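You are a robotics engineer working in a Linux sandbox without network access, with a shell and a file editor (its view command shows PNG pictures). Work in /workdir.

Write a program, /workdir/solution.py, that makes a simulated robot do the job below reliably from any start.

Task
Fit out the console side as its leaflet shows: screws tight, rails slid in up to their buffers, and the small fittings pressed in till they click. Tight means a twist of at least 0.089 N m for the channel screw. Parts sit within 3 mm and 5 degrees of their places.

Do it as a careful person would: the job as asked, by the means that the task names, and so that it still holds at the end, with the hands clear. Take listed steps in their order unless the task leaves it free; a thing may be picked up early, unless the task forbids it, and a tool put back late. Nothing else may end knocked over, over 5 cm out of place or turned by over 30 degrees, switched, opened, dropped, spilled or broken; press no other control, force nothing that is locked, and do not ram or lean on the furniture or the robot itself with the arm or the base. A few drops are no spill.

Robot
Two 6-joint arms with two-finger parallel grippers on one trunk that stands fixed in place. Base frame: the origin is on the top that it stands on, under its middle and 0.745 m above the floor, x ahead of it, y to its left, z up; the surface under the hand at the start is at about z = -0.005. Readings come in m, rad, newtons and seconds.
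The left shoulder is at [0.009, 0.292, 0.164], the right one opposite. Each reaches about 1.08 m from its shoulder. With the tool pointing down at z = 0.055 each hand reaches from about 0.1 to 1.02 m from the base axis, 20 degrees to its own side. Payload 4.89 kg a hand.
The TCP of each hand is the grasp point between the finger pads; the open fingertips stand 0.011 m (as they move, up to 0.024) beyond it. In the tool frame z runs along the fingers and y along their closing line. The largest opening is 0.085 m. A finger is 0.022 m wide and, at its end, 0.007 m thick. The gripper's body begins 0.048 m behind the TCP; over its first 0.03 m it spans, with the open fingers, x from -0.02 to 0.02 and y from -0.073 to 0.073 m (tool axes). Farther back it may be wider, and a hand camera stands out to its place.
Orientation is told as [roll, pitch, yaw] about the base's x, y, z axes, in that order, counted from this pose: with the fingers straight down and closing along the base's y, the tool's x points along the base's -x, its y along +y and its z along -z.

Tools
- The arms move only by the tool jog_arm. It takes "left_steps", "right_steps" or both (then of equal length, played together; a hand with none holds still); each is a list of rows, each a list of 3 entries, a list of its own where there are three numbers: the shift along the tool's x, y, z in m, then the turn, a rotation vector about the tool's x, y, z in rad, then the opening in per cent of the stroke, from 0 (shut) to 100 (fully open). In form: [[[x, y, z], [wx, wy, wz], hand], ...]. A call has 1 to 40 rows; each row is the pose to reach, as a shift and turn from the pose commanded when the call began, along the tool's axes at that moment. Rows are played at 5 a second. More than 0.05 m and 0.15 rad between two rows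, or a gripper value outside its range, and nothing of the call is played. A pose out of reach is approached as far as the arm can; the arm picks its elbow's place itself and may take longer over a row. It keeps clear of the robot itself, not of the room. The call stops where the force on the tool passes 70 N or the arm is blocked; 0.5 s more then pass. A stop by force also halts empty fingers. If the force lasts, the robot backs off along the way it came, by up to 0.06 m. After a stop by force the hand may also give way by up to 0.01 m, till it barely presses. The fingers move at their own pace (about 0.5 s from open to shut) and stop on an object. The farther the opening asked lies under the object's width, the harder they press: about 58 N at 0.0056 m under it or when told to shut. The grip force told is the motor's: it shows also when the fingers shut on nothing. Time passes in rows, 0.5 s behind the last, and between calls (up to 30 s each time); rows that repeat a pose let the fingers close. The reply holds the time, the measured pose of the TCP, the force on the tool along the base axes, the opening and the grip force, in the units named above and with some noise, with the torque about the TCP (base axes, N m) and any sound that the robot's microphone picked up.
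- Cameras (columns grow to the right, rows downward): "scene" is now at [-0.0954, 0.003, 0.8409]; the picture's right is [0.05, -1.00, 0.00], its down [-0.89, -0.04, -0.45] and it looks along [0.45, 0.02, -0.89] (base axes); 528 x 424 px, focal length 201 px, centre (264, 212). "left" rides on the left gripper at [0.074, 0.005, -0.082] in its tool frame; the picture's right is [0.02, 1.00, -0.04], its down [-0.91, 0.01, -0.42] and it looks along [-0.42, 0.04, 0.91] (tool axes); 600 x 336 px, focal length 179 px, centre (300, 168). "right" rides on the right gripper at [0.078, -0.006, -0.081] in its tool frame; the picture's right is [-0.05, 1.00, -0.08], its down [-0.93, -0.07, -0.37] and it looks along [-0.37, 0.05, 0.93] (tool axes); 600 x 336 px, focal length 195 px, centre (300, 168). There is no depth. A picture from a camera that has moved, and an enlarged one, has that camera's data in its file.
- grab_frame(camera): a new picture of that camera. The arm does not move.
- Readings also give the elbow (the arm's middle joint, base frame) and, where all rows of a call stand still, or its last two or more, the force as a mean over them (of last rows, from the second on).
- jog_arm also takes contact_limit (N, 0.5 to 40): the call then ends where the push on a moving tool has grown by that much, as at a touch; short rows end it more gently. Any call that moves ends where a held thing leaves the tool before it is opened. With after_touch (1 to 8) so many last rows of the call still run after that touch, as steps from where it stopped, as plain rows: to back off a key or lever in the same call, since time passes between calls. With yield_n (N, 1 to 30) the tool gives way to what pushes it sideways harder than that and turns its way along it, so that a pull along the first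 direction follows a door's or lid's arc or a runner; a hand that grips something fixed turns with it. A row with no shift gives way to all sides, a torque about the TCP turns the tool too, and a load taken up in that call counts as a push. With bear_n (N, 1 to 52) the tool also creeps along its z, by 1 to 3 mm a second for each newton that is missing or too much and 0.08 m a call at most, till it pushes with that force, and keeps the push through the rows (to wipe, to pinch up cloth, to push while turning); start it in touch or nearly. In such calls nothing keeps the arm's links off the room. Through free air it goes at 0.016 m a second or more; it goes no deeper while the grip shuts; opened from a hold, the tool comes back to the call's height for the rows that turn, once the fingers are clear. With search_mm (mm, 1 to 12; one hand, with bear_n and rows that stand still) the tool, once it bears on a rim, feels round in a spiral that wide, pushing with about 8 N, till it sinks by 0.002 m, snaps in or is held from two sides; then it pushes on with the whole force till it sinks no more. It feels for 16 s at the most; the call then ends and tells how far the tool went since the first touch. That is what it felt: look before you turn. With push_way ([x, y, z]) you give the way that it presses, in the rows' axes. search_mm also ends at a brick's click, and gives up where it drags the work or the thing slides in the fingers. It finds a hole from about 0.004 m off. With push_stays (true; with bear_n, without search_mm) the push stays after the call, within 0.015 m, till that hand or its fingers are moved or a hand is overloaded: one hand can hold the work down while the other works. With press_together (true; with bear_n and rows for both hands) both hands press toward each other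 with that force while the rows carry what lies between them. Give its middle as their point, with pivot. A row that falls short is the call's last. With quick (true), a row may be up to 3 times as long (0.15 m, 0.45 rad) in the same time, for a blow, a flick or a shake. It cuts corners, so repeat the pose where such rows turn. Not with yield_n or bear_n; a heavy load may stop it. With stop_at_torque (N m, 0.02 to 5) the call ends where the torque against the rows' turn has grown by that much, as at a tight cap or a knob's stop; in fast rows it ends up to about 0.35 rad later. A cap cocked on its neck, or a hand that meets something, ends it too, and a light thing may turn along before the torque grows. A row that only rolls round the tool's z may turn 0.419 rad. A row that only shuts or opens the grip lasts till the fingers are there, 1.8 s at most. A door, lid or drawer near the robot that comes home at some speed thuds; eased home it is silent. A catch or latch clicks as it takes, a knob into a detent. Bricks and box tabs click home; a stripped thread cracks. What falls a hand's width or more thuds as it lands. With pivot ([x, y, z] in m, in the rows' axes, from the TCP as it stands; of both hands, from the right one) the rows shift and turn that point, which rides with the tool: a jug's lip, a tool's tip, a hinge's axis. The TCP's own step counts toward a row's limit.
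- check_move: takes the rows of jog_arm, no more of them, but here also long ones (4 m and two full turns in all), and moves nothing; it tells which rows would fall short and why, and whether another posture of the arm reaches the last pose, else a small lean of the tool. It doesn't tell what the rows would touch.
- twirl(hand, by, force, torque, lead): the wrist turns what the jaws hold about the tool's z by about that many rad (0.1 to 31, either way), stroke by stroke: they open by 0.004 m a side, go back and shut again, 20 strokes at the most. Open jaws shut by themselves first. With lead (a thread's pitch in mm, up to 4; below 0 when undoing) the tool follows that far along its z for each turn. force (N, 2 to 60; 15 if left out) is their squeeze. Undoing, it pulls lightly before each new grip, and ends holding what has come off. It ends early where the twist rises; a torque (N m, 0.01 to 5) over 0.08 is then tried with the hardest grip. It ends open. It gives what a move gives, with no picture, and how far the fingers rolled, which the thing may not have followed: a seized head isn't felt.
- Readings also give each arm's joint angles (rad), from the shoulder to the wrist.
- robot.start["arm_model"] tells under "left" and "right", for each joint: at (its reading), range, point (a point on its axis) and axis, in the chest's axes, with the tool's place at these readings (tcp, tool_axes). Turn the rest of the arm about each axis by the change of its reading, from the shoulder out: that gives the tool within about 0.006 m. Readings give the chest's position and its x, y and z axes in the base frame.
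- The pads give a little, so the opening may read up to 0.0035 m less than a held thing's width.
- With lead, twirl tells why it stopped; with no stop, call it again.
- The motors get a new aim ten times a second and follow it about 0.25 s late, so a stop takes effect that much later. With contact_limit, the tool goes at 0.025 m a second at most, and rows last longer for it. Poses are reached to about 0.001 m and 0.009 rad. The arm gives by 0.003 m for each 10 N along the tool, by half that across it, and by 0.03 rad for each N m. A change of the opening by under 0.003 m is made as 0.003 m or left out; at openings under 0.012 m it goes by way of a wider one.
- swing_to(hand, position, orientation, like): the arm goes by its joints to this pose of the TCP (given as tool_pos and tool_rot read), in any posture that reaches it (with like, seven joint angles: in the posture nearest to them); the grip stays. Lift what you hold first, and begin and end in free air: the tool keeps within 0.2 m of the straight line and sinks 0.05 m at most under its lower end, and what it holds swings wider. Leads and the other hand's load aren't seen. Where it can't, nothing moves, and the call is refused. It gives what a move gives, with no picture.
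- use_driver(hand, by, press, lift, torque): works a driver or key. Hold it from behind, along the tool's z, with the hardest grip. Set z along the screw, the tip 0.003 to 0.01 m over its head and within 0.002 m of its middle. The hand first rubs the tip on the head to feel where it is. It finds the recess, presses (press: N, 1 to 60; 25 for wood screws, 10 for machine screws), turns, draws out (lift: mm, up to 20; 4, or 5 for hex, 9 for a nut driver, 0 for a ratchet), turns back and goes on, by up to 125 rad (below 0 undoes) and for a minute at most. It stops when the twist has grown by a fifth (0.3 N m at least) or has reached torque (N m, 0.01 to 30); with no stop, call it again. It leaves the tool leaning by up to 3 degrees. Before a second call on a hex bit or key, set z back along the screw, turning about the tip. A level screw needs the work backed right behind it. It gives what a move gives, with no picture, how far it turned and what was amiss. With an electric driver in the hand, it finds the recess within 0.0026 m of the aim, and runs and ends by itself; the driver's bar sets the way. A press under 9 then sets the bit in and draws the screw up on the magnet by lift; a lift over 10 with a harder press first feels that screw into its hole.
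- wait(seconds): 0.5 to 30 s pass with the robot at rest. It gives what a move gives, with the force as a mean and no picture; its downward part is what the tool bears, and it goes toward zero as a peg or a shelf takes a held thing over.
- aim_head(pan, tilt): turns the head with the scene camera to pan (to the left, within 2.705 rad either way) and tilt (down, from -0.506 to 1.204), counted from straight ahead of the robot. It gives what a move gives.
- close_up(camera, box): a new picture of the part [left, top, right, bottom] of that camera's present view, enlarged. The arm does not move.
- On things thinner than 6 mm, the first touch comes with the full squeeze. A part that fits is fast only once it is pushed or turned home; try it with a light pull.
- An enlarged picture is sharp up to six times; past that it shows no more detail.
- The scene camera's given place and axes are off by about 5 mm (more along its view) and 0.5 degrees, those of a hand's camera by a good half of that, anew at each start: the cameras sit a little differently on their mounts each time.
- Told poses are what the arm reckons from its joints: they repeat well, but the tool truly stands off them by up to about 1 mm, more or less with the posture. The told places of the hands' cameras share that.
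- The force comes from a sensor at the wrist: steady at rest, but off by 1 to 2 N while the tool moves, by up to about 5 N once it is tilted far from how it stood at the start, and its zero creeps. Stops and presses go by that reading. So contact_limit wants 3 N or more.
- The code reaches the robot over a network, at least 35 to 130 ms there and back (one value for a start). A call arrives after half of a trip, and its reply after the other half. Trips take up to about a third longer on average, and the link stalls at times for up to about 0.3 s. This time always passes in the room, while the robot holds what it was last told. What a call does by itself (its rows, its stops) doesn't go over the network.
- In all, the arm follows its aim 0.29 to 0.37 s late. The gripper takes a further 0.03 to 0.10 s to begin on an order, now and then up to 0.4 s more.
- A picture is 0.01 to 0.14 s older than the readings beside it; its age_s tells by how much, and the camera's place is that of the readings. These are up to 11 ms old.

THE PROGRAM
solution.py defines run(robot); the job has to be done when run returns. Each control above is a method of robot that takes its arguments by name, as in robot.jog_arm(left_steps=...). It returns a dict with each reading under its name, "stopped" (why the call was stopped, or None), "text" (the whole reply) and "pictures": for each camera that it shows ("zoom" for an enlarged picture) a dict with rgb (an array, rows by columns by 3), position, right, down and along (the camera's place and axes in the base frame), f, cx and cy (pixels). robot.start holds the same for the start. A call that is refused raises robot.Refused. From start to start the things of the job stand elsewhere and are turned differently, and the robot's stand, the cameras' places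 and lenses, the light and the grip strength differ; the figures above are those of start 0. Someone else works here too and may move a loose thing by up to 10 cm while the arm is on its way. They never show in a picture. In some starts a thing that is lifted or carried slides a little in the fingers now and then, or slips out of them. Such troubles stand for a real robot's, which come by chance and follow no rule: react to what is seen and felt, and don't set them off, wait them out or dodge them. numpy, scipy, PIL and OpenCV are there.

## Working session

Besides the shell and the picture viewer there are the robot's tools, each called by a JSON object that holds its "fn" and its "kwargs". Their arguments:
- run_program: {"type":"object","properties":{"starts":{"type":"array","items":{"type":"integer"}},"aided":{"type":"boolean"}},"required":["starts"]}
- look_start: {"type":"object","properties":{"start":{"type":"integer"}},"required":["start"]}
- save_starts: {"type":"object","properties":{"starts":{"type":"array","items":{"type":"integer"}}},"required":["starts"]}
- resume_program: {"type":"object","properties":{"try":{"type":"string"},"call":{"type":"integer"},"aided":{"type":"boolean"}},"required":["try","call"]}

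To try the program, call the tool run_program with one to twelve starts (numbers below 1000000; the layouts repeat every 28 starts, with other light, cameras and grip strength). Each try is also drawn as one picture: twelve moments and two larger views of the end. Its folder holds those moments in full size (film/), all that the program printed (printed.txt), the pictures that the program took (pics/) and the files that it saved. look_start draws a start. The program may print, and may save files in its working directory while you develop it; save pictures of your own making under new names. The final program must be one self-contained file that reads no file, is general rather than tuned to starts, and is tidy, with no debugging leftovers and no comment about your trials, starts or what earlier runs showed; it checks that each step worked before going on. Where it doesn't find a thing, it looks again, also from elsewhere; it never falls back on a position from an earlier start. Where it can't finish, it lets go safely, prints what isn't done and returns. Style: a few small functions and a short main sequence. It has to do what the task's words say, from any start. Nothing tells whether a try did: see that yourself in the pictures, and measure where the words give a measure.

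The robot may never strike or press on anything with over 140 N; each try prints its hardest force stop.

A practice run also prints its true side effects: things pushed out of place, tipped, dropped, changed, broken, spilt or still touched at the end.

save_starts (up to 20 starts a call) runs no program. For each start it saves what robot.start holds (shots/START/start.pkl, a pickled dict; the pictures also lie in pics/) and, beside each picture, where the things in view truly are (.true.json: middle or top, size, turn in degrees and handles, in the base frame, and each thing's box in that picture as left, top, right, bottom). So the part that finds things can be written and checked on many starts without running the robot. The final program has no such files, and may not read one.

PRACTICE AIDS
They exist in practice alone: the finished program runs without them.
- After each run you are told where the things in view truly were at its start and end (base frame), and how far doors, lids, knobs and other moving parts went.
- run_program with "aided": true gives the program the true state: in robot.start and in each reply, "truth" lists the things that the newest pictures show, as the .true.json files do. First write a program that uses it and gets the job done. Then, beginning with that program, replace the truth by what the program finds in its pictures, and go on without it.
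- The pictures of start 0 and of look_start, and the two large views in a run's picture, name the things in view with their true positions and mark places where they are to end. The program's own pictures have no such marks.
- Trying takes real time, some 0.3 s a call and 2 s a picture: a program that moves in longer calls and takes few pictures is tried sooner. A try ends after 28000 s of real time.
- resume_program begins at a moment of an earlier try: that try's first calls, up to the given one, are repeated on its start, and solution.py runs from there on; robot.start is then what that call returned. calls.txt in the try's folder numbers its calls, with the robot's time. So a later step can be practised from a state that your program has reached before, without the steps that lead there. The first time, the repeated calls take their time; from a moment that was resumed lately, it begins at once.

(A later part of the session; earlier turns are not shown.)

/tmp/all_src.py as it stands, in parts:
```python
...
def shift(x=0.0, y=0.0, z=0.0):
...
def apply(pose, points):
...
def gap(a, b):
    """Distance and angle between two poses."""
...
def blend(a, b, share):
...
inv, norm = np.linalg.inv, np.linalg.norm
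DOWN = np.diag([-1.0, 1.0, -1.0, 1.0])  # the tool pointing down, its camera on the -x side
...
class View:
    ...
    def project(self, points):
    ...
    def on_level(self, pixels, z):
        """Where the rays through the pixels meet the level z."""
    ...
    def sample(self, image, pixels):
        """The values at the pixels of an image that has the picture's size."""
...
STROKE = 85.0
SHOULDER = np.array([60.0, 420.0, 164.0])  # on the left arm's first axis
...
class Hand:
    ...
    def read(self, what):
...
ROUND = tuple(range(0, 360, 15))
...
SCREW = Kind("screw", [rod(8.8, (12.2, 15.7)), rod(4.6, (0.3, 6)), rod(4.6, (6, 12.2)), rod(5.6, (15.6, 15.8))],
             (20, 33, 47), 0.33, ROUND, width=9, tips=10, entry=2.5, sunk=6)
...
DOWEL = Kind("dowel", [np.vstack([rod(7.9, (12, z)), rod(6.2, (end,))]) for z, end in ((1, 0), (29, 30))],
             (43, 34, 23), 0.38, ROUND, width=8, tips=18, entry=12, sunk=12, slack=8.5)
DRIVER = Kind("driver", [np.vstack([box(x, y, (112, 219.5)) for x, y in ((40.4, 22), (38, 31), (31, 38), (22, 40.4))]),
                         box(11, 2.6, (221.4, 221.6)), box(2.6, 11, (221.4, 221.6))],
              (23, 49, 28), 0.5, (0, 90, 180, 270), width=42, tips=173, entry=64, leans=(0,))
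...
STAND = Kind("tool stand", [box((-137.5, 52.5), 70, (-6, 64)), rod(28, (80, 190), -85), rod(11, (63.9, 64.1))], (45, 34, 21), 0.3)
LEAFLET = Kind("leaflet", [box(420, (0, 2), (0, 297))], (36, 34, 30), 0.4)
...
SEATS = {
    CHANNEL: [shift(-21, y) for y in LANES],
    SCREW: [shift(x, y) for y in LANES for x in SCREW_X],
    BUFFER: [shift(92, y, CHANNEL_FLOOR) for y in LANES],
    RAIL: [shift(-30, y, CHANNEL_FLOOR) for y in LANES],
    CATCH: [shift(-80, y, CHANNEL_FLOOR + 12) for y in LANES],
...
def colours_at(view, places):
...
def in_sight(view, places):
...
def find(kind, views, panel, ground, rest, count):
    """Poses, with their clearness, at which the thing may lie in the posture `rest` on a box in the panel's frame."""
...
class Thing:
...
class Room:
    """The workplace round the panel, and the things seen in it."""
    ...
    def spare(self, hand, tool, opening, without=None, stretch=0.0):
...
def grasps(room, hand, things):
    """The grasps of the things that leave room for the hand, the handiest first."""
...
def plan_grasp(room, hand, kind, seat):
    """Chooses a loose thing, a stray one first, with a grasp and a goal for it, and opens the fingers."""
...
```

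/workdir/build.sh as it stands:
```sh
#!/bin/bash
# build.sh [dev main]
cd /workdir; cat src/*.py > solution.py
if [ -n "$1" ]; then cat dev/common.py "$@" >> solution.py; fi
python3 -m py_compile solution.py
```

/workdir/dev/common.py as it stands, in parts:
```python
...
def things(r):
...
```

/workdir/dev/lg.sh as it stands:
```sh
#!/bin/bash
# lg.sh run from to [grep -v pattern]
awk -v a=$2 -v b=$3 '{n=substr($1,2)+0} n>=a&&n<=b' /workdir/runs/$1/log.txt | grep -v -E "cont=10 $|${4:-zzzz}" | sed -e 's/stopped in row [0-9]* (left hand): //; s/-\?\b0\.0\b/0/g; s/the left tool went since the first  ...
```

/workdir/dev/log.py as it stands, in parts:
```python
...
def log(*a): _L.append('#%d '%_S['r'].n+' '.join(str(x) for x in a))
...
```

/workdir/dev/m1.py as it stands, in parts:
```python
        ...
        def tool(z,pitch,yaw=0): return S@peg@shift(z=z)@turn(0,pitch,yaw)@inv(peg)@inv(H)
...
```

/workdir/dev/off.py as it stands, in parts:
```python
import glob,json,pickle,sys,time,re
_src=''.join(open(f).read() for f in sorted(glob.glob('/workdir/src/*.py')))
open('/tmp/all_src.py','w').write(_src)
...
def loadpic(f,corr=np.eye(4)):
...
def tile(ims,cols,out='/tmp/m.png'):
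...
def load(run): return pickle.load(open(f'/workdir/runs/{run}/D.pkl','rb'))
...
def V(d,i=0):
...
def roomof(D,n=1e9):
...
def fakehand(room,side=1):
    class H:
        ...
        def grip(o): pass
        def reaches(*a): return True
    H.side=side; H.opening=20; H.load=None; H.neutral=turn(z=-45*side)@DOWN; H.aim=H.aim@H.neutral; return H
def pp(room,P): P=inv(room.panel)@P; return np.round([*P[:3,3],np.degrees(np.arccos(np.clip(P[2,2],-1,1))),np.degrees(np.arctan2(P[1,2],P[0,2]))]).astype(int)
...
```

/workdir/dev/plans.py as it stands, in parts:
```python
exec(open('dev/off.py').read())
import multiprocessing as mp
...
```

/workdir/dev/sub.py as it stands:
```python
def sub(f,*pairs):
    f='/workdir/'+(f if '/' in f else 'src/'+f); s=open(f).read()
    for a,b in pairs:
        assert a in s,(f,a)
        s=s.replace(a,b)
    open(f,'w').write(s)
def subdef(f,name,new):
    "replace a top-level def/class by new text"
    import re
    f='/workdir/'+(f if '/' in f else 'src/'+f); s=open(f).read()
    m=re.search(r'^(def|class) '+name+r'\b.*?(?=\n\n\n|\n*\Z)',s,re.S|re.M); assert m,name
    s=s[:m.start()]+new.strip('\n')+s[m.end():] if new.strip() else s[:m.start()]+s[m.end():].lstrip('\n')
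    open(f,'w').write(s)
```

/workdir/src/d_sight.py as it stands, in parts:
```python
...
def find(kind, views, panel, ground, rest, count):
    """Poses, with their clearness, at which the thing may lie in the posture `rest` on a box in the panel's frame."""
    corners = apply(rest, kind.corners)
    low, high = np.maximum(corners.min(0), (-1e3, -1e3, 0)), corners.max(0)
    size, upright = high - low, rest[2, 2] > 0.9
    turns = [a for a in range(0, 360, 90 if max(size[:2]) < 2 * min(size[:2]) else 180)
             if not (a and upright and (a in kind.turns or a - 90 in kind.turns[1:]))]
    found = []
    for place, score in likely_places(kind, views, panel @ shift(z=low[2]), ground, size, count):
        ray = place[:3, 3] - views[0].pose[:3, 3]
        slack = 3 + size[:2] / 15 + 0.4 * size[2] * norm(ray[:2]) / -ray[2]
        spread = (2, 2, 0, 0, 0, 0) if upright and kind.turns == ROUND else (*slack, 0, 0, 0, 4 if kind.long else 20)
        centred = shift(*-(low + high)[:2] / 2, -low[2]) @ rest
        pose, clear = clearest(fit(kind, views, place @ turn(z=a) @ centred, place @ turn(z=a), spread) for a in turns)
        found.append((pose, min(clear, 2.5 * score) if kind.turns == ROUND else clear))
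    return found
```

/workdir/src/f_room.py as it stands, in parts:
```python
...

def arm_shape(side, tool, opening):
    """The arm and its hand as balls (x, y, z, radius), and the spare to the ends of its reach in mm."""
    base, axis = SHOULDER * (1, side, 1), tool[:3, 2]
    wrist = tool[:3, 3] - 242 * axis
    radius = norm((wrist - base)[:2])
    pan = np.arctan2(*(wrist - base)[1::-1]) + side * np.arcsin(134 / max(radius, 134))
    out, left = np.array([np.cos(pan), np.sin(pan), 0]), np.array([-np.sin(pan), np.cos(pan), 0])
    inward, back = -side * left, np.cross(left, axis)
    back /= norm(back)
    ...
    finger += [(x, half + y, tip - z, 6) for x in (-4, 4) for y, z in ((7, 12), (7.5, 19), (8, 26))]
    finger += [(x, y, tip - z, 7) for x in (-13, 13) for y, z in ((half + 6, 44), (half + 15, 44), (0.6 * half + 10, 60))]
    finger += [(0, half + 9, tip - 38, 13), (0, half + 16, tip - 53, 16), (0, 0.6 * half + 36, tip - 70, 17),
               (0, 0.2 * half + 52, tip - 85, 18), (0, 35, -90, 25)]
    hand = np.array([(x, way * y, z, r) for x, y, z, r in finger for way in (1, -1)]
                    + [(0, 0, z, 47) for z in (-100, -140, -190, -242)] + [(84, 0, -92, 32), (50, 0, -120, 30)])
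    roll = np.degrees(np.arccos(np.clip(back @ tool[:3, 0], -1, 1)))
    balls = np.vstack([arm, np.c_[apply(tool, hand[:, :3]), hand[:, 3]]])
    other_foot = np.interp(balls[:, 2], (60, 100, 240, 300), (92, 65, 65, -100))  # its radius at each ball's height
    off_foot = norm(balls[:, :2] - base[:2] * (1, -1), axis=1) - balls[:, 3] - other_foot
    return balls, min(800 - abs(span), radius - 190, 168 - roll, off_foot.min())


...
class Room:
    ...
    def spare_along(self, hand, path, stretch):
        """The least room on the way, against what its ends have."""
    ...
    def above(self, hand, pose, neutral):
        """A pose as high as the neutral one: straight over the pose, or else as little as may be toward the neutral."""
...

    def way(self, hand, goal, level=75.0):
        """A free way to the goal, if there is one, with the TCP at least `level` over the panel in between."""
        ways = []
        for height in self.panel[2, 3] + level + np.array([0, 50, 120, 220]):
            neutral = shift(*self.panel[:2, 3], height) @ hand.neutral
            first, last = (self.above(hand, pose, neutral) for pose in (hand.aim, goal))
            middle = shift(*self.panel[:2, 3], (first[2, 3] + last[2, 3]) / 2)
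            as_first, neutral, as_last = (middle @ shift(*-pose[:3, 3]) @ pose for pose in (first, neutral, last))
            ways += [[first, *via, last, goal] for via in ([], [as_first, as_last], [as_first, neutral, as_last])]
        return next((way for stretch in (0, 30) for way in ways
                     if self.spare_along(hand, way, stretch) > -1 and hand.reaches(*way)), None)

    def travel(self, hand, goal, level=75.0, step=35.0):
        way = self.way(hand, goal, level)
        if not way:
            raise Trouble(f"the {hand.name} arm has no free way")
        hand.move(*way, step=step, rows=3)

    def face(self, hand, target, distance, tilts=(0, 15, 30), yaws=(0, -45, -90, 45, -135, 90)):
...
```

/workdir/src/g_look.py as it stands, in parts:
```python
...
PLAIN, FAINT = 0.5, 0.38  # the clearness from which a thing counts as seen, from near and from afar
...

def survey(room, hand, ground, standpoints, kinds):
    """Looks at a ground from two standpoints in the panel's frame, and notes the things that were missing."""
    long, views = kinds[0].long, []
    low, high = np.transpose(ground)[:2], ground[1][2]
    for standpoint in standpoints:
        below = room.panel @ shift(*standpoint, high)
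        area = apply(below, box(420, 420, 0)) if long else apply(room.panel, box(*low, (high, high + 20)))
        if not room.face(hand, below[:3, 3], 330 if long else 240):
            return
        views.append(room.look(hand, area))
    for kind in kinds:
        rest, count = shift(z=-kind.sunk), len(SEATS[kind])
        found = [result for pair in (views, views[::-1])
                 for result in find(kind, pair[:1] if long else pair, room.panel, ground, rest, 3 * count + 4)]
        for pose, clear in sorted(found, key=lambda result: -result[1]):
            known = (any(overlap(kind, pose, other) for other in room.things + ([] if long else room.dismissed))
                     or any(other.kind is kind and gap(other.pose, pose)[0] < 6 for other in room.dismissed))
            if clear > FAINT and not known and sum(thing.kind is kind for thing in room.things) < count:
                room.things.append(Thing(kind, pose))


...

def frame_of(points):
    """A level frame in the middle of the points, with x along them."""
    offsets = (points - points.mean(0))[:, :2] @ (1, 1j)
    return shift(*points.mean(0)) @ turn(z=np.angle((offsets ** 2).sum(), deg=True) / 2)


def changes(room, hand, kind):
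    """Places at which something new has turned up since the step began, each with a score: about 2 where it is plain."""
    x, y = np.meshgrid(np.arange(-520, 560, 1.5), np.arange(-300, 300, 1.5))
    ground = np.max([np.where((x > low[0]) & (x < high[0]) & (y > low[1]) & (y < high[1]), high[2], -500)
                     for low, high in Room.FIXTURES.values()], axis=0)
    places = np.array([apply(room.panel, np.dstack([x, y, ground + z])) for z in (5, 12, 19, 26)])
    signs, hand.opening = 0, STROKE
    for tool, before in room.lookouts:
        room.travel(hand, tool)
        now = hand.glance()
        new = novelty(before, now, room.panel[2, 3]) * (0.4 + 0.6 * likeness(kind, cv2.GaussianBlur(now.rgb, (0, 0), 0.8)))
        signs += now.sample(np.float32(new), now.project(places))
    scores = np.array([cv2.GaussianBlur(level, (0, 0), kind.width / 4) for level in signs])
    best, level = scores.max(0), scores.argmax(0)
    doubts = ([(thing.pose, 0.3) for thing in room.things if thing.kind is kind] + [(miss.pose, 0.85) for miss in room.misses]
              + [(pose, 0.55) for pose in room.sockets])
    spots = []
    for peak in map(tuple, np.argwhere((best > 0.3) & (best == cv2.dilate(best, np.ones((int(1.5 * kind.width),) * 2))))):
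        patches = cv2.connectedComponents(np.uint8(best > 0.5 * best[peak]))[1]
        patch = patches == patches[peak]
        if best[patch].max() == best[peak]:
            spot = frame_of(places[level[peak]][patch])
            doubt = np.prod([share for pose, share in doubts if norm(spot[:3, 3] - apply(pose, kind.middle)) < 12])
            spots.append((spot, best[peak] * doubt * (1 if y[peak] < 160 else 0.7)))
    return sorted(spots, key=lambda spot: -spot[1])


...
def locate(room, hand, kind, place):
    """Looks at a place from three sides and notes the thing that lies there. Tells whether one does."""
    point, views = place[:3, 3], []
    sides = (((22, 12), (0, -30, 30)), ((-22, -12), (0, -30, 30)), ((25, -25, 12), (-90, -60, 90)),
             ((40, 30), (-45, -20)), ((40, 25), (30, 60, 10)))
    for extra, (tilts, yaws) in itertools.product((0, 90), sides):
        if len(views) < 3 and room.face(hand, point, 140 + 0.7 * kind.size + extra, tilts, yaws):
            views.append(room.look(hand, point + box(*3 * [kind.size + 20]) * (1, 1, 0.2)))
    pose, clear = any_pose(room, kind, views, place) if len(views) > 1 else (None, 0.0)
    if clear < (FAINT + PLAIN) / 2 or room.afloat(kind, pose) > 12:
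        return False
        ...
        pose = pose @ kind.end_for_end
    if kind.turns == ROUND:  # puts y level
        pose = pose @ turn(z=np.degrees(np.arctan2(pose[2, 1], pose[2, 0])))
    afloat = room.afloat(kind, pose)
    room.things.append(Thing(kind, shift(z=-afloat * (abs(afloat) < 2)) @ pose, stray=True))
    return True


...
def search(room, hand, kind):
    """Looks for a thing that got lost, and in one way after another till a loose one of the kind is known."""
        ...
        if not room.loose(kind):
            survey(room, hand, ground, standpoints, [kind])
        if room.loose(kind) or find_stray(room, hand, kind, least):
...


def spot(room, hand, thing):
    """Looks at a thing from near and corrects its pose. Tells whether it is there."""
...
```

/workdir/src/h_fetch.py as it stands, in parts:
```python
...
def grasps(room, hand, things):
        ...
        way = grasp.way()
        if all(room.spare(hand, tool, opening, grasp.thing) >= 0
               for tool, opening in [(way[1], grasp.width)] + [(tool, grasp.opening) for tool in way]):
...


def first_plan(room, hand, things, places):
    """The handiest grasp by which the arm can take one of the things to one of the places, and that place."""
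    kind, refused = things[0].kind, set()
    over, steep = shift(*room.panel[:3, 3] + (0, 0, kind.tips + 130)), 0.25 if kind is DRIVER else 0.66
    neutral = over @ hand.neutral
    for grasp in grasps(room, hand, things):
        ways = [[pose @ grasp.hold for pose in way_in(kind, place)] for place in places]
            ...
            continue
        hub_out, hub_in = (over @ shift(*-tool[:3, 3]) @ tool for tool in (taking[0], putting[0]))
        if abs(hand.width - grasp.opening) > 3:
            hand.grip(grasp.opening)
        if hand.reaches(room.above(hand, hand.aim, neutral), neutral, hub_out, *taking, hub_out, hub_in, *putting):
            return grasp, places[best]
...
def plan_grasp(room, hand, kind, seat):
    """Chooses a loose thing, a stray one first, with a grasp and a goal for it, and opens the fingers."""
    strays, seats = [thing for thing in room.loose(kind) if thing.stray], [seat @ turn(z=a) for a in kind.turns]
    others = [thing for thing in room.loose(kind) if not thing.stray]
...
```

View /tmp/m.png

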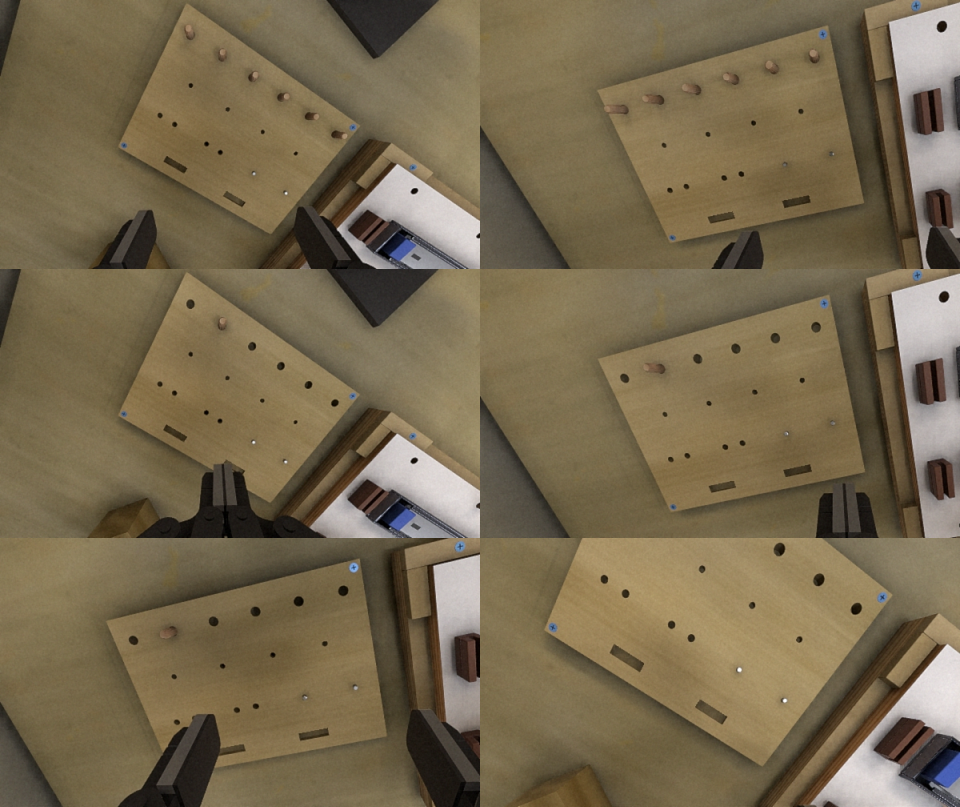

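```bash
cd /workdir; cat > /tmp/b.py <<'EOF'
exec(open('dev/off.py').read())
R=[]
for run in sorted(glob.glob('runs/04[12679]_*')+glob.glob('runs/05[0-4]_*')):
    try: D=load(run[5:])
    except Exception: continue
    for k,T in (('dowel',[(215+40*i,-115) for i in range(6)]),('screw',[(240+50*i,-72) for i in range(4)])):
        ds=[d for d in D if d['tag']=='find' and d['kind']==k and len(d['v'])==2]
        if ds: R.append((run[6:].replace('start',''),k,ds[0],T))
        if '054' in run and k=='dowel':
            for d in ds[2::2][:5]: R.append(('54_%d'%d['n'],k,d,[(375,-115)]))
pickle.dump(R,open('/tmp/round.pkl','wb')); print(len(R),[r[0] for r in R if r[1]=='dowel'])
EOF
python3 /tmp/b.py; cat > dev/rnd.py <<'EOF'
exec(open('dev/off.py').read())
import multiprocessing as mp
R=pickle.load(open('/tmp/round.pkl','rb'))
exec(compile(re.sub(r"found.append\(\(pose, .* if kind.turns == ROUND else clear\)\)","found.append((pose, clear, score))",_src),'x','exec'))
K={'dowel':DOWEL,'screw':SCREW}
def job(i):
    run,k,d,T=R[i]; k=K[k]; vs=[V(d,0),V(d,1)]; PN=d['PN']
    F=[r for pair in (vs,vs[::-1]) for r in find(k,pair,PN,Room.FIXTURES['tray'],shift(z=-k.sunk),3*len(SEATS[k])+4)]
    uv=[apply(inv(PN),P[:3,3])[:2] for P,*_ in F]
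    return run,k.name,[(next((j for j,t in enumerate(T) if norm(p-t)<4.5),-1),r[1],r[2],*p) for r,p in zip(F,uv) if min(norm(p-t) for t in T)<4.5 or min(norm(p-t) for t in T)>10],len(T)
with mp.Pool(2) as p: O=p.map(job,[i for i in range(len(R)) if R[i][1] in sys.argv[1]])
pickle.dump(O,open('/tmp/rndout.pkl','wb'))
for k in sys.argv[1].split(','):
    for name,f in (('q',lambda c:c[1]),('score',lambda c:c[2]),('min',lambda c:min(c[1],2.5*c[2])),('geo',lambda c:np.sqrt(max(c[1],0)*2.5*c[2]))):
        tr=[];fa=[]
        for run,kk,C,n in O:
            if kk==k:
                tr.append(min(max([f(c) for c in C if c[0]==j],default=0) for j in range(n))); fa.append(max([f(c) for c in C if c[0]<0],default=0))
        print(k,name,'true',np.sort(tr)[[0,1,2,3,5,10,len(tr)//2]],'false',np.sort(fa)[[len(fa)//2,-6,-3,-2,-1]],'margin',np.sort(np.subtract(tr,fa))[:6])
EOF
time python3 dev/rnd.py dowel,screw
```

```text
75 ['41_9', '42_1', '42_10', '42_11', '42_13', '42_14', '42_4', '42_7', '42_8', '46_12', '46_15', '46_16', '46_17', '46_18', '46_41', '47_2', '49_11', '49_6', '51_0', '51_12', '51_17', '51_7', '52_19', '53_11', '53_13', '53_15', '53_16', '53_2', '53_3', '53_36', '53_39', '53_42', '54_15', '54_754', '54_769']
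dowel q true [0.   0.4  0.44 0.46 0.49 0.59 0.68] false [0.55 0.69 0.85 0.87 0.87] margin [-0.87 -0.19 -0.18 -0.14 -0.13 -0.11]
dowel score true [0.   0.14 0.14 0.15 0.15 0.17 0.2 ] false [0.24 0.35 0.37 0.38 0.41] margin [-0.22 -0.21 -0.2  -0.19 -0.17 -0.16]
dowel min true [0.   0.34 0.36 0.36 0.38 0.41 0.49] false [0.46 0.55 0.62 0.68 0.72] margin [-0.5  -0.36 -0.28 -0.27 -0.19 -0.11]
dowel geo true [0.   0.47 0.49 0.51 0.52 0.55 0.61] false [0.56 0.67 0.73 0.8  0.81] margin [-0.66 -0.21 -0.19 -0.14 -0.11 -0.1 ]
screw q true [1.44 1.45 1.46 1.47 1.51 1.57 1.71] false [0.88 0.98 0.99 1.   1.02] margin [0.51 0.53 0.62 0.64 0.65 0.66]
screw score true [0.25 0.27 0.29 0.29 0.29 0.3  0.33] false [0.42 0.45 0.45 0.47 0.48] margin [-0.16 -0.14 -0.14 -0.14 -0.14 -0.13]
screw min true [0.64 0.68 0.72 0.72 0.73 0.75 0.82] false [0.86 0.95 0.99 0.99 1.02] margin [-0.27 -0.19 -0.18 -0.16 -0.16 -0.16]
screw geo true [1.07 1.1  1.1  1.12 1.13 1.15 1.2 ] false [0.94 1.   1.04 1.04 1.07] margin [0.13 0.14 0.16 0.18 0.18 0.19]
real	2m44.298s
user	5m20.742s
sys	0m1.441s
```

```bash
cd /workdir && cat > /tmp/a.py <<'EOF'
exec(open('dev/off.py').read())
R=pickle.load(open('/tmp/round.pkl','rb')); O=pickle.load(open('/tmp/rndout.pkl','rb'))
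for run,k,C,n in O:
    f=lambda c:min(c[1],2.5*c[2]); t=min(max([f(c) for c in C if c[0]==j],default=0) for j in range(n)); fa=max([c for c in C if c[0]<0],key=f)
    if k=='dowel' and t-f(fa)<-.08: print(run,round(t,2),np.round(fa[1:],2))
def unlike(a,b):
    ratio=cv2.medianBlur(np.uint8(np.clip(128*(a+1)/(b+1),0,255)),41)/np.float32(128)
    b=b*ratio
    beyond=np.maximum(0,np.maximum(a-cv2.dilate(b,None),cv2.erode(b,None)-a))
    c=(beyond.sum(2)/(2*np.median(a.sum(2))))**2
    return c/(c+.015**2)
ims=[]
for run,k,d,T in R:
    if k=='dowel' and run in('54_15','54_754','53_11','49_11'):
        vs=[V(d,0),V(d,1)]; x,y=np.meshgrid(np.arange(185,445,1.),np.arange(50,-150,-1.)); pl=apply(d['PN'],np.dstack([x,y,0*x-26]))
        a,b=[colours_at(v,pl) for v in vs]; ims+=[a,b,255*np.dstack([unlike(a,b),unlike(b,a),0*x])]
tile([np.clip(i,0,255).astype(np.uint8) for i in ims[0::3]+ims[1::3]+ims[2::3]],4)
EOF
python3 /tmp/a.py
```

```text
42_7 0.36 [  0.72   0.37 381.75 -29.16]
42_8 0.4 [  0.59   0.23 381.57 -19.72]
46_16 0.47 [  0.63   0.23 347.95  17.05]
49_6 0.41 [  0.49   0.27 206.42  -1.45]
51_12 0.34 [  0.62   0.3  380.53 -29.27]
51_7 0.41 [  0.68   0.37 380.39 -29.6 ]
54_754 0.36 [   0.63    0.19  214.49 -114.03]
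54_769 0 [   0.87    0.2   294.44 -114.24]
```

View /tmp/m.png

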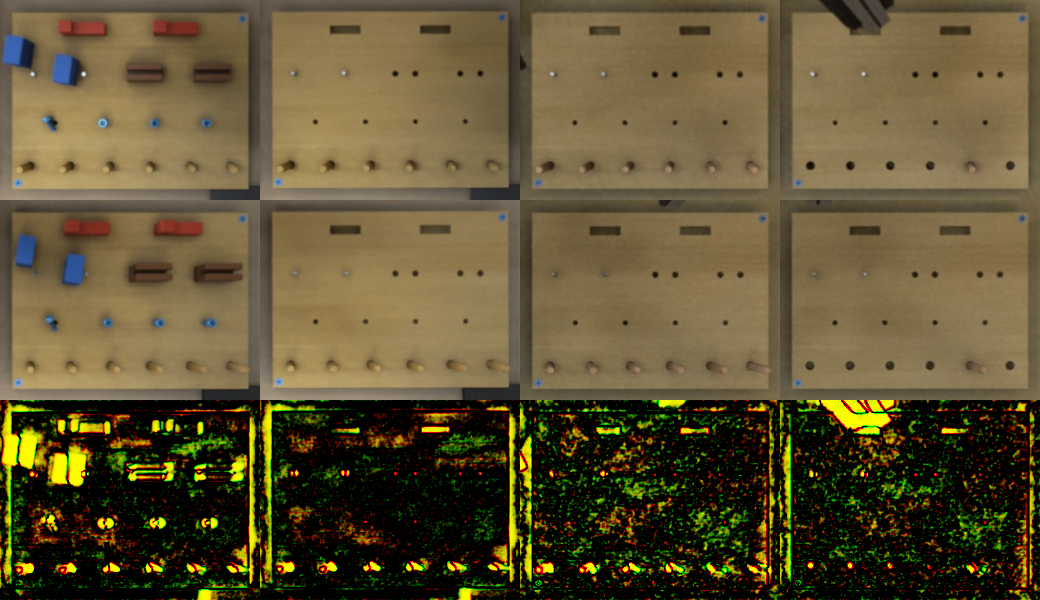

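```bash
cd /workdir && cat > /tmp/a.py <<'EOF'
exec(open('dev/off.py').read())
import multiprocessing as mp
cv2.setNumThreads(1)
R=[r for r in pickle.load(open('/tmp/round.pkl','rb')) if r[1]=='dowel' and r[0] not in('49_11','49_6','54_769') and not (r[0].startswith('51') ) and r[0] not in('42_7','42_8')]
x,y=np.meshgrid(np.arange(187,443,1.),np.arange(-147,48,1.))
def rel(rgb): return (rgb+8)/(cv2.medianBlur(np.clip(rgb,0,255).astype(np.uint8),31)+np.float32(8))
def prep(r):
    run,k,d,T=r; vs=[V(d,0),V(d,1)]; pl=apply(d['PN'],np.dstack([x,y,0*x-26])); lev=pl[0,0,2]
    A=[rel(colours_at(v,pl)) for v in vs]; ok=np.all([in_sight(v,pl) for v in vs],axis=0)
    M={z:[np.float32(apply(inv(d['PN']),v.on_level(v.project(pl+(0,0,z)),lev))[...,:2]-(187,-147)) for v in vs] for z in (5,9,13,17)}
    return A,ok,M,T,run
with mp.Pool(2) as p: S=p.map(prep,R)
def ev(th,dark,zs,tol,comb,ring):
    tr=[];fa=[];wh=[]
    for (a,b),ok,M,T,run in S:
        if tol: be=sum(np.maximum(0,np.maximum(p-cv2.dilate(q,None),cv2.erode(q,None)-p)).mean(2) for p,q in((a,b),(b,a)))/2
        else: be=abs(a-b).mean(2)
        m=cv2.erode(np.maximum(a,b).mean(2),None)>dark
        s=np.float32(be**2/(be**2+th**2)*m*ok)
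        s=cv2.blur(s,(7,7))-ring*cv2.medianBlur(np.uint8(255*s),21)/255
        v=np.maximum([np.mean([cv2.remap(np.float32(s),M[z][i],None,1) for z in zs],0) for i in (0,1)],0)
        sc=v.min(0) if comb=='min' else np.sqrt(v.prod(0))
        dist=np.min([np.hypot(x-t[0],y-t[1]) for t in T],0)
        tr.append(min(sc[np.hypot(x-t[0],y-t[1])<4].max() for t in T)); f=(sc*(dist>14))[8:-8,8:-8]; fa.append(f.max()); i=np.unravel_index(f.argmax(),f.shape); wh.append((run,195+i[1],-139+i[0]))
    r=np.divide(tr,fa); print(th,dark,zs,tol,comb,ring,'true',np.sort(tr)[[0,2,12]],'false',np.sort(fa)[[12,-3,-1]],'ratio',np.sort(r)[:4],*wh[r.argmin()])
for a in [(.05,.7,(9,),1,'min',1),(.05,.7,(13,17),1,'min',1),(.05,.7,(9,13,17),1,'geo',1),(.03,.7,(9,13,17),1,'geo',1),(.08,.7,(9,13,17),0,'geo',1),(.08,.8,(9,13,17),0,'geo',1),(.08,.6,(9,13,17),0,'geo',1),(.06,.7,(13,17),0,'geo',1),(.06,.7,(13,17),0,'min',1),(.06,.7,(17,),0,'geo',1),(.06,.7,(13,),0,'geo',1),(.06,.7,(13,),0,'geo',0)]: ev(*a)
EOF
python3 /tmp/a.py
```

```text
0.05 0.7 (9,) 1 min 1 true [0.39 0.42 0.53] false [0.66 0.76 0.86] ratio [0.59 0.66 0.67 0.67] 46_12 276 16
0.05 0.7 (13, 17) 1 min 1 true [0.19 0.25 0.45] false [0.53 0.75 0.84] ratio [0.33 0.44 0.45 0.46] 46_12 276 14
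0.05 0.7 (9, 13, 17) 1 geo 1 true [0.34 0.37 0.54] false [0.58 0.74 0.84] ratio [0.56 0.6  0.64 0.66] 46_12 275 15
0.03 0.7 (9, 13, 17) 1 geo 1 true [0.4  0.44 0.52] false [0.59 0.76 0.84] ratio [0.53 0.66 0.66 0.67] 42_13 290 -72
0.08 0.7 (9, 13, 17) 0 geo 1 true [0.38 0.39 0.48] false [0.48 0.74 0.78] ratio [0.55 0.58 0.59 0.62] 42_11 289 -71
0.08 0.8 (9, 13, 17) 0 geo 1 true [0.35 0.36 0.48] false [0.49 0.74 0.78] ratio [0.53 0.55 0.56 0.62] 42_11 289 -71
0.08 0.6 (9, 13, 17) 0 geo 1 true [0.37 0.38 0.46] false [0.54 0.74 0.78] ratio [0.55 0.57 0.58 0.6 ] 42_11 289 -71
0.06 0.7 (13, 17) 0 geo 1 true [0.32 0.36 0.4 ] false [0.5  0.73 0.79] ratio [0.48 0.48 0.49 0.5 ] 42_13 290 -73
0.06 0.7 (13, 17) 0 min 1 true [0.18 0.23 0.32] false [0.49 0.72 0.78] ratio [0.28 0.3  0.35 0.37] 46_41 392 34
0.06 0.7 (17,) 0 geo 1 true [0.29 0.32 0.42] false [0.53 0.73 0.79] ratio [0.43 0.43 0.44 0.49] 46_41 394 34
0.06 0.7 (13,) 0 geo 1 true [0.32 0.36 0.41] false [0.55 0.74 0.84] ratio [0.47 0.48 0.55 0.56] 42_13 290 -73
0.06 0.7 (13,) 0 geo 0 true [0.57 0.59 0.78] false [0.83 0.98 0.99] ratio [0.66 0.66 0.71 0.8 ] 46_12 275 14
```

```bash
cd /workdir && sed -i "s/if r\[1\]=='dowel' and r\[0\] not in/if r[1]=='dowel' and r[2]['n']>480 and r[0] not in/; s/^for a in \[(/print(len(S))\nfor a in [(/" /tmp/a.py && python3 /tmp/a.py
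```

```text
18
0.05 0.7 (9,) 1 min 1 true [0.39 0.42 0.59] false [0.67 0.71 0.86] ratio [0.59 0.67 0.67 0.69] 46_12 276 16
0.05 0.7 (13, 17) 1 min 1 true [0.19 0.25 0.53] false [0.53 0.58 0.74] ratio [0.33 0.44 0.67 0.67] 46_12 276 14
0.05 0.7 (9, 13, 17) 1 geo 1 true [0.34 0.37 0.61] false [0.58 0.6  0.75] ratio [0.56 0.72 0.75 0.79] 46_12 275 15
0.03 0.7 (9, 13, 17) 1 geo 1 true [0.43 0.44 0.57] false [0.59 0.7  0.77] ratio [0.69 0.7  0.74 0.74] 46_12 275 15
0.08 0.7 (9, 13, 17) 0 geo 1 true [0.38 0.39 0.51] false [0.48 0.55 0.76] ratio [0.62 0.64 0.71 0.85] 46_12 275 15
0.08 0.8 (9, 13, 17) 0 geo 1 true [0.35 0.36 0.52] false [0.49 0.55 0.65] ratio [0.55 0.65 0.7  0.79] 46_41 261 30
0.08 0.6 (9, 13, 17) 0 geo 1 true [0.37 0.38 0.48] false [0.54 0.62 0.76] ratio [0.6  0.61 0.7  0.74] 46_12 275 15
0.06 0.7 (13, 17) 0 geo 1 true [0.32 0.36 0.42] false [0.5  0.59 0.79] ratio [0.48 0.49 0.66 0.79] 46_41 395 35
0.06 0.7 (13, 17) 0 min 1 true [0.18 0.26 0.34] false [0.49 0.54 0.78] ratio [0.28 0.47 0.51 0.52] 46_41 392 34
0.06 0.7 (17,) 0 geo 1 true [0.29 0.34 0.43] false [0.53 0.6  0.79] ratio [0.43 0.43 0.58 0.71] 46_41 394 34
0.06 0.7 (13,) 0 geo 1 true [0.35 0.37 0.45] false [0.55 0.65 0.84] ratio [0.48 0.55 0.58 0.7 ] 46_41 395 36
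0.06 0.7 (13,) 0 geo 0 true [0.57 0.59 0.87] false [0.83 0.88 0.89] ratio [0.66 0.81 0.84 0.85] 46_12 275 14
```

```bash
cd /workdir && awk 'NR>=817&&NR<=1270{print $4}' runs/054_start15/calls.txt | uniq -c | awk '{printf "%s×%s ", $1,$2}'; echo; dev/lg.sh 054_start15 812 822;  dev/lg.sh 054_start15 1210 1250; cat dev/chg.py
```

```text
1×close_up 1×jog_arm 399×check_move 1×wait 1×jog_arm 24×check_move 1×wait 1×jog_arm 24×check_move 1×wait 
#812 spot dowel 0.80 [17.2 17.4 -11.6 6.0 6.0 17.9] true[-109.2 345.4 -62.3]t0
#812 !! not taken dowel w17.6 True
#814 PLAN dowel at [304 -91 -27 25 -95] tool [303 -109 11 25 -95] c0 w8 goal [110 -107 -12 0 -0] tool [110 -107 30 0 -0]
#817 spot dowel 0.82 [-8.5 -21.6 10.2 0 -17.6 -37.1] true[-364.1 -40.6 36.3]t0
#817 !! not taken dowel w17.6 True
#818 jog l [300.6 -136.9 70.6] F [-1 1 -0] w17.9 left hand out of reach, approached as far as the arm can: row 1 (row 1: the arm would meet the other arm; short by 0.007 m and 0 rad)
#1217 !! no plan dowel
#1217 !! TROUBLE the dowel cannot be gripped
#1219 jog l [300.6 -136.9 70.6] F [-2 1 0] w17.9 left hand out of reach, approached as far as the arm can: row 1 (row 1: the arm would meet the other arm; short by 0.015 m and 0 rad)
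#1243 !! TROUBLE the left arm has no free way
#1245 jog l [300.6 -136.9 70.5] F [-2 1 -0] w85.1 left hand out of reach, approached as far as the arm can: row 1 (row 1: the arm would meet the other arm; short by 0.015 m and 0 rad)
exec(open('dev/off.py').read())
for run in sys.argv[2:]:
    D=load(run); cal=[d for d in D if d['tag']=='cal'][1]; LOG=open(f'runs/{run}/log.txt').readlines(); N=lambda w:[int(l.split()[0][1:]) for l in LOG if w in l]
    Z=sorted((int(re.search(r'(\d+)_zoom.png',f).group(1)),f) for f in glob.glob(f'runs/{run}/pics/*_zoom.png')); C=[int(l.split()[0]) for l in open(f'runs/{run}/calls.txt') if 'close_up' in l]; G=dict(zip(C,[f for _,f in Z]))
    def pic(c): v=loadpic(G[c],cal['c']); v.rgb/=cal['white']; return v
    for n0 in N('DROP '+sys.argv[1]):
        n=min(c for c in N('CHANGES') if c>n0); room=roomof(D,n); f=max(x for x in N('FOLLOW') if x<n); last3=lambda m:[pic(c) for c in [c for c in C if c<=m][-3:]]
        room.lookouts=[(None,v) for v in last3(f-1)]; now=iter(last3(n)); h=fakehand(room); h.glance=lambda:next(now); room.travel=lambda*a:0; room.things=[]
        print(run[-2:],n,*['%.2f'%s+str(pp(room,p)[:2].tolist()).replace(', ',' ') for p,s in sorted(changes(room,h,K[sys.argv[1]]),key=lambda s:-s[1])[:6]])
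```

```bash
cd /workdir && cat > /tmp/e.py <<'EOF'
exec(open('/workdir/dev/sub.py').read())
import re
s=open('src/f_room.py').read()
a=s.index("    def way(self"); b=s.index("    def travel(self")
s=s[:a]+'''    def way(self, hand, goal, level=75.0):
        """A free way to the goal, if there is one, with the TCP at least `level` over the panel in between.

        It leads straight up and down if it can, else aslant by way of the panel's middle.
        """
        for (stretch, slant), rise in itertools.product(((0, 0), (30, 0), (30, 0.3), (30, 0.8)), (0, 50, 120, 220)):
            neutral = shift(*self.panel[:3, 3] + (0, 0, level + rise)) @ hand.neutral
            first, last = (self.above(hand, pose, neutral) for pose in (hand.aim, goal))
            first = blend(first, neutral, slant)
            middle = shift(*self.panel[:2, 3], (first[2, 3] + last[2, 3]) / 2)
            as_first, neutral, as_last = (middle @ shift(*-pose[:3, 3]) @ pose for pose in (first, neutral, last))
            for via in ([], [as_first, as_last], [as_first, neutral, as_last]):
                way = [first, *via, last, goal]
                if self.spare_along(hand, way, stretch) > -1 and hand.reaches(*way):
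                    return way
        return None

'''+s[b:]
open('src/f_room.py','w').write(s)
sub('f_room.py',('''    other_foot = np.interp(balls[:, 2], (60, 100, 240, 300), (92, 65, 65, -100))  # its radius at each ball's height
    off_foot = norm(balls[:, :2] - base[:2] * (1, -1), axis=1) - balls[:, 3] - other_foot
    return balls, min(800 - abs(span), radius - 190, 168 - roll, off_foot.min())''',
'''    off_other = [norm(balls[:, :2] - (x, -side * y), axis=1) - balls[:, 3] - np.interp(balls[:, 2], levels, radii)
                 for x, y, levels, radii in COLUMNS]
    return balls, min(800 - abs(span), radius - 190, 168 - roll, np.min(off_other))'''),
('''def arm_shape(''','''COLUMNS = [(*SHOULDER[:2], (60, 100, 240, 300), (92, 65, 65, -100)),  # x, y, levels and radii of an arm's foot
           (30, 285, (60, 110, 620, 700), (-50, 60, 60, -100))]  # and of its upper arm when parked


def arm_shape('''))
sub('h_fetch.py',('''    kind, refused = things[0].kind, set()
    over, steep = shift(*room.panel[:3, 3] + (0, 0, kind.tips + 130)), 0.25 if kind is DRIVER else 0.66
    neutral = over @ hand.neutral
''','''    kind, refused = things[0].kind, set()
    steep, (top, neutral) = 0.25 if kind is DRIVER else 0.66, way_to_hub(room, hand, kind)
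'''),
("hub_out, hub_in = (over @ shift(*-tool[:3, 3]) @ tool for","hub_out, hub_in = (shift(*(neutral - tool)[:3, 3]) @ tool for"),
("hand.reaches(room.above(hand, hand.aim, neutral), neutral, hub_out","hand.reaches(top, neutral, hub_out"),
('''def first_plan(''','''def way_to_hub(room, hand, kind):
    """The way up and over the panel, from where plans are tried out."""
    hub = shift(*room.panel[:3, 3] + (0, 0, kind.tips + 130)) @ hand.neutral
    return room.above(hand, hand.aim, hub), hub


def first_plan('''),
('''    strays, seats = [thing for''','''    top, hub = way_to_hub(room, hand, kind)
    if not hand.reaches(top, hub):
        room.travel(hand, hub)
    strays, seats = [thing for'''))
sub('d_sight.py',("min(clear, 2.5 * score) if kind.turns == ROUND else clear))\n    return found",
'''np.sqrt(max(0, 2.5 * clear * score)) if kind.turns == ROUND else clear))
    return found


def favour_row(found, count):
    """Raises the clearness of those finds that make up the best evenly spaced row of so many."""
    points, clear = np.array([pose[:2, 3] for pose, _ in found]), np.array([clear for _, clear in found])
    best, members = 0.0, np.zeros(len(found), bool)
    for a, b in itertools.combinations(points, 2):
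        near = norm(np.linspace(a, b, count)[:, None] - points, axis=2) < 3.5
        if norm(a - b) > 20 * count and (near * clear).max(1).sum() > best:
            best, members = (near * clear).max(1).sum(), near.any(0) * near.any(1).all()
    return [(pose, clear * (1 + 0.6 * member)) for (pose, clear), member in zip(found, members)]'''))
sub('g_look.py',('''        for pose, clear in sorted(found, key=lambda result: -result[1]):
''','''        if kind.turns == ROUND:
            found = favour_row(found, count)
        for pose, clear in sorted(found, key=lambda result: -result[1]):
'''),
("def survey(room, hand, ground, standpoints, kinds):","def survey(room, hand, ground, standpoints, kinds, least=FAINT):"),
("if clear > FAINT and not known","if clear > least and not known"),
("survey(room, hand, ground, standpoints, [kind])","survey(room, hand, ground, standpoints, [kind], min(FAINT, 0.2 + least / 6))"),
('''        signs += now.sample(np.float32(new), now.project(places))
''','''        for pose in [thing.pose for thing in room.things if thing.kind is kind] + room.sockets * (not kind.long):
            new *= 1 - 0.7 * silhouette(now, kind, pose)
        signs += now.sample(np.float32(new), now.project(places))
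'''),
('''    doubts = ([(thing.pose, 0.3) for thing in room.things if thing.kind is kind] + [(miss.pose, 0.85) for miss in room.misses]
              + [(pose, 0.55) for pose in room.sockets])
''',''),
('''            doubt = np.prod([share for pose, share in doubts if norm(spot[:3, 3] - apply(pose, kind.middle)) < 12])
            spots.append((spot, best[peak] * doubt * (1''','''            misses = sum(norm(spot[:3, 3] - apply(miss.pose, kind.middle)) < 12 for miss in room.misses)
            spots.append((spot, best[peak] * 0.85 ** misses * (1'''),
('''def frame_of(''','''def silhouette(view, kind, pose):
    """A picture that is 1 on and close round a thing, and 0 elsewhere."""
    corners = np.int32(np.clip(view.project(apply(pose, kind.corners)), -2000, 2000))
    return cv2.dilate(cv2.fillConvexPoly(np.zeros(view.rgb.shape[:2]), cv2.convexHull(corners), 1), np.ones((5, 5)))


def frame_of('''))
EOF
python3 /tmp/e.py; ./build.sh dev/log.py; cat > /tmp/a.py <<'EOF'
exec(open('dev/off.py').read())
O=pickle.load(open('/tmp/rndout.pkl','rb'))
for k in ('dowel','screw'):
    m=[]
    for run,kk,C,n in O:
        if kk==k and n>1:
            F=favour_row([(shift(*c[3:]),np.sqrt(max(0,2.5*c[1]*c[2]))) for c in C],n)
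            m.append(min(max([f[1] for f,c in zip(F,C) if c[0]==j],default=0) for j in range(n))-max(f[1] for f,c in zip(F,C) if c[0]<0))
    print(k,np.sort(m)[:8])
# changes on real slips
for run in ('053_start16','053_start13','053_start42','053_start15','054_start15','053_start36','053_start39'):
    D=load(run); cal=[d for d in D if d['tag']=='cal'][1]; LOG=open(f'runs/{run}/log.txt').readlines(); N=lambda w:[int(l.split()[0][1:]) for l in LOG if w in l]
    Z=sorted((int(re.search(r'(\d+)_zoom.png',f).group(1)),f) for f in glob.glob(f'runs/{run}/pics/*_zoom.png')); C=[int(l.split()[0]) for l in open(f'runs/{run}/calls.txt') if 'close_up' in l]; G=dict(zip(C,[f for _,f in Z]))
    def pic(c): v=loadpic(G[c],cal['c']); v.rgb/=cal['white']; return v
    for n in N('CHANGES')[-1:]:
        room=roomof(D,n); f=max(x for x in N('FOLLOW') if x<n); last3=lambda m:[pic(c) for c in [c for c in C if c<=m][-3:]]
        k=K[[l.split()[-1] for l in LOG if 'PART' in l and int(l.split()[0][1:])<n][-1]]
        room.sockets=[room.panel@shift(*map(float,re.search(r'at \[(.*?)\]',l).group(1).split()[:3])) for l in LOG if 'PLAN' in l and f<int(l.split()[0][1:])<n]
        room.things=[t for t in room.things if t.fitted or all(gap(t.pose,s)[0]>5 for s in room.sockets)]
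        room.lookouts=[(None,v) for v in last3(f-1)]; now=iter(last3(n)); h=fakehand(room); h.glance=lambda:next(now); room.travel=lambda*a:0
        print(run[-2:],n,k.name,*['%.2f'%s+str(pp(room,p)[:2].tolist()).replace(', ',' ') for p,s in changes(room,h,k)[:4]])
EOF
python3 /tmp/a.py
```

```text
dowel [0.07 0.18 0.18 0.23 0.24 0.26 0.28 0.29]
screw [0.79 0.82 0.84 0.85 0.85 0.88 0.89 0.89]
16 750 dowel 1.39[194 -140] 1.16[335 -105] 0.67[-104 103] 0.58[7 102]
13 765 dowel 2.15[281 -98] 0.85[-103 112] 0.83[169 -102] 0.75[-121 145]
42 631 dowel 2.68[-44 88] 1.24[217 -108] 0.54[284 231] 0.49[498 255]
15 790 clip 2.02[180 -63] 1.18[354 -22] 0.31[546 151] 0.30[387 263]
15 778 dowel 1.43[336 -105] 0.97[407 -110] 0.77[115 124] 0.71[-102 102]
36 406 rail 2.01[-278 34] 1.08[-435 57]
39 169 channel 1.88[-243 -32]
```

```bash
cd /workdir && sed -i 's/np.ones((5, 5)))$/np.ones((13, 13)))/; s/new \*= 1 - 0.7 \* silhouette/new *= 1 - 0.6 * silhouette/' src/g_look.py && python3 /tmp/a.py | tail -7; sed -i 's/^        def reaches(\*a): return True/        def reaches(*a): return True/' dev/off.py; cat > /tmp/a2.py <<'EOF'
exec(open('dev/off.py').read())
import multiprocessing as mp
# every normal part must still get a plan
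def job(run):
    D=load(run); s=run[-2:]
    for d in [d for d in D if d['tag']=='snap'][:1]:
        room=roomof(D,d['n']); h=fakehand(room); base=[t for t in room.things if t.kind in(STAND,DRIVER,LEAFLET)]
        for k,us,v,z in ((DOWEL,(335,375,415),-115,-38),(SCREW,(340,390),-72,-32)):
            for u in us:
                room.things=base+[Thing(k,room.panel@shift(u,v,z))]
                g,P=plan_grasp(room,h,k,room.panel@SEATS[k][-1]); s+=' %s'%(round(g.cost) if g else 'NONE')
    return s
with mp.Pool(2) as p: print(*p.map(job,['034_start5','041_start9','042_start10','053_start15','053_start16','046_start12','046_start17','046_start18','053_start3','042_start7']),sep='; ')
EOF
python3 /tmp/a2.py
```

```text
16 750 dowel 1.39[194 -140] 0.89[-108 106] 0.74[3 104] 0.74[233 -115]
13 765 dowel 1.81[281 -97] 0.83[169 -102] 0.76[-105 104] 0.66[-166 146]
42 631 dowel 2.68[-44 88] 0.69[217 -108] 0.54[284 231] 0.49[498 255]
15 790 clip 1.86[181 -63] 0.88[357 -22] 0.31[546 151] 0.30[387 263]
15 778 dowel 0.94[-105 104] 0.82[3 103] 0.78[291 -115] 0.64[406 -110]
36 406 rail 2.01[-278 34] 1.08[-435 57]
39 169 channel 1.88[-243 -32]
t5 0 12 NONE 0 0; t9 0 10 15 0 0; 10 0 0 13 0 0; 15 0 10 20 0 10; 16 0 10 20 0 10; 12 0 10 20 0 10; 17 0 0 0 0 0; 18 1 1 1 1 1; t3 1 1 1 1 1; t7 0 10 20 0 10
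```

```bash
cd /workdir && grep -h "PLAN dowel" runs/040_start5/log.txt | tail -2 | cut -c1-200; cat > /tmp/a2.py <<'EOF'
exec(open('dev/off.py').read().replace('/workdir/src/',__import__('sys').argv[1]))
D=load('034_start5'); room=roomof(D,100); h=fakehand(room); base=[t for t in room.things if t.kind in(STAND,DRIVER,LEAFLET)]
print([pp(room,t.pose) for t in roomof(D).things if t.kind is DOWEL and not t.fitted])
for u,v in ((415,-115),(415,-114),(414,-113),(416,-116)):
    t=Thing(DOWEL,room.panel@shift(u,v,-38)); room.things=base+[t]
    G=list(grasps(room,h,[t])); g,P=plan_grasp(room,h,DOWEL,room.panel@SEATS[DOWEL][-1])
    print(norm(t.pose[:2,3]-(60,-420)).round(1),len(G),g and (round(g.cost),pp(room,g.pose@g.hold@DOWN)),[(round(g.cost),*pp(room,g.pose@g.hold@DOWN)[3:].tolist()) for g in G if g.cost>1000][:6])
EOF
python3 /tmp/a2.py /workdir/bak/src_ctx8a/; python3 /tmp/a2.py /workdir/src/
```

```text
#7 PLAN dowel at [417 -117 -38 0 0 120] hold [20 0 40 0 38 0] seat [110 -107 120]
[]
94.1 0 None []
95.0 2 (553, array([404, -95,   0,  45, 120])) [(1053, 45, 120)]
96.3 4 (546, array([404, -96,   2,  38, 120])) [(1046, 38, 120), (1053, 45, 120)]
92.7 0 None []
[]
94.1 0 None []
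95.0 2 (553, array([404, -95,   0,  45, 120])) [(1053, 45, 120)]
96.3 4 (546, array([404, -96,   2,  38, 120])) [(1046, 38, 120), (1053, 45, 120)]
92.7 0 None []
```

```bash
cd /workdir && cat > /tmp/e.py <<'EOF'
exec(open('/workdir/dev/sub.py').read())
sub('h_fetch.py',("if all(room.spare(hand, tool, opening, grasp.thing) >= 0","if all(room.spare(hand, tool, opening, grasp.thing, stretch=8 * (grasp.opening == STROKE)) >= 0"))
EOF
python3 /tmp/e.py; python3 /tmp/a2.py /workdir/src/; ./build.sh dev/log.py
```

```text
[]
94.1 7 (1044, array([415, -95,   2,  38,  90])) [(1044, 38, 90), (1045, 38, 105), (1046, 38, 120), (1048, 38, 135), (1053, 45, 120), (1055, 45, 135)]
95.0 9 (553, array([404, -95,   0,  45, 120])) [(1044, 38, 90), (1045, 38, 105), (1046, 38, 120), (1048, 38, 135), (1049, 38, 150), (1053, 45, 120)]
96.3 10 (546, array([404, -96,   2,  38, 120])) [(1044, 38, 90), (1045, 38, 105), (1046, 38, 120), (1048, 38, 135), (1049, 38, 150), (1053, 45, 120)]
92.7 7 (1044, array([416, -96,   2,  38,  90])) [(1044, 38, 90), (1045, 38, 105), (1046, 38, 120), (1048, 38, 135), (1053, 45, 120), (1055, 45, 135)]
```

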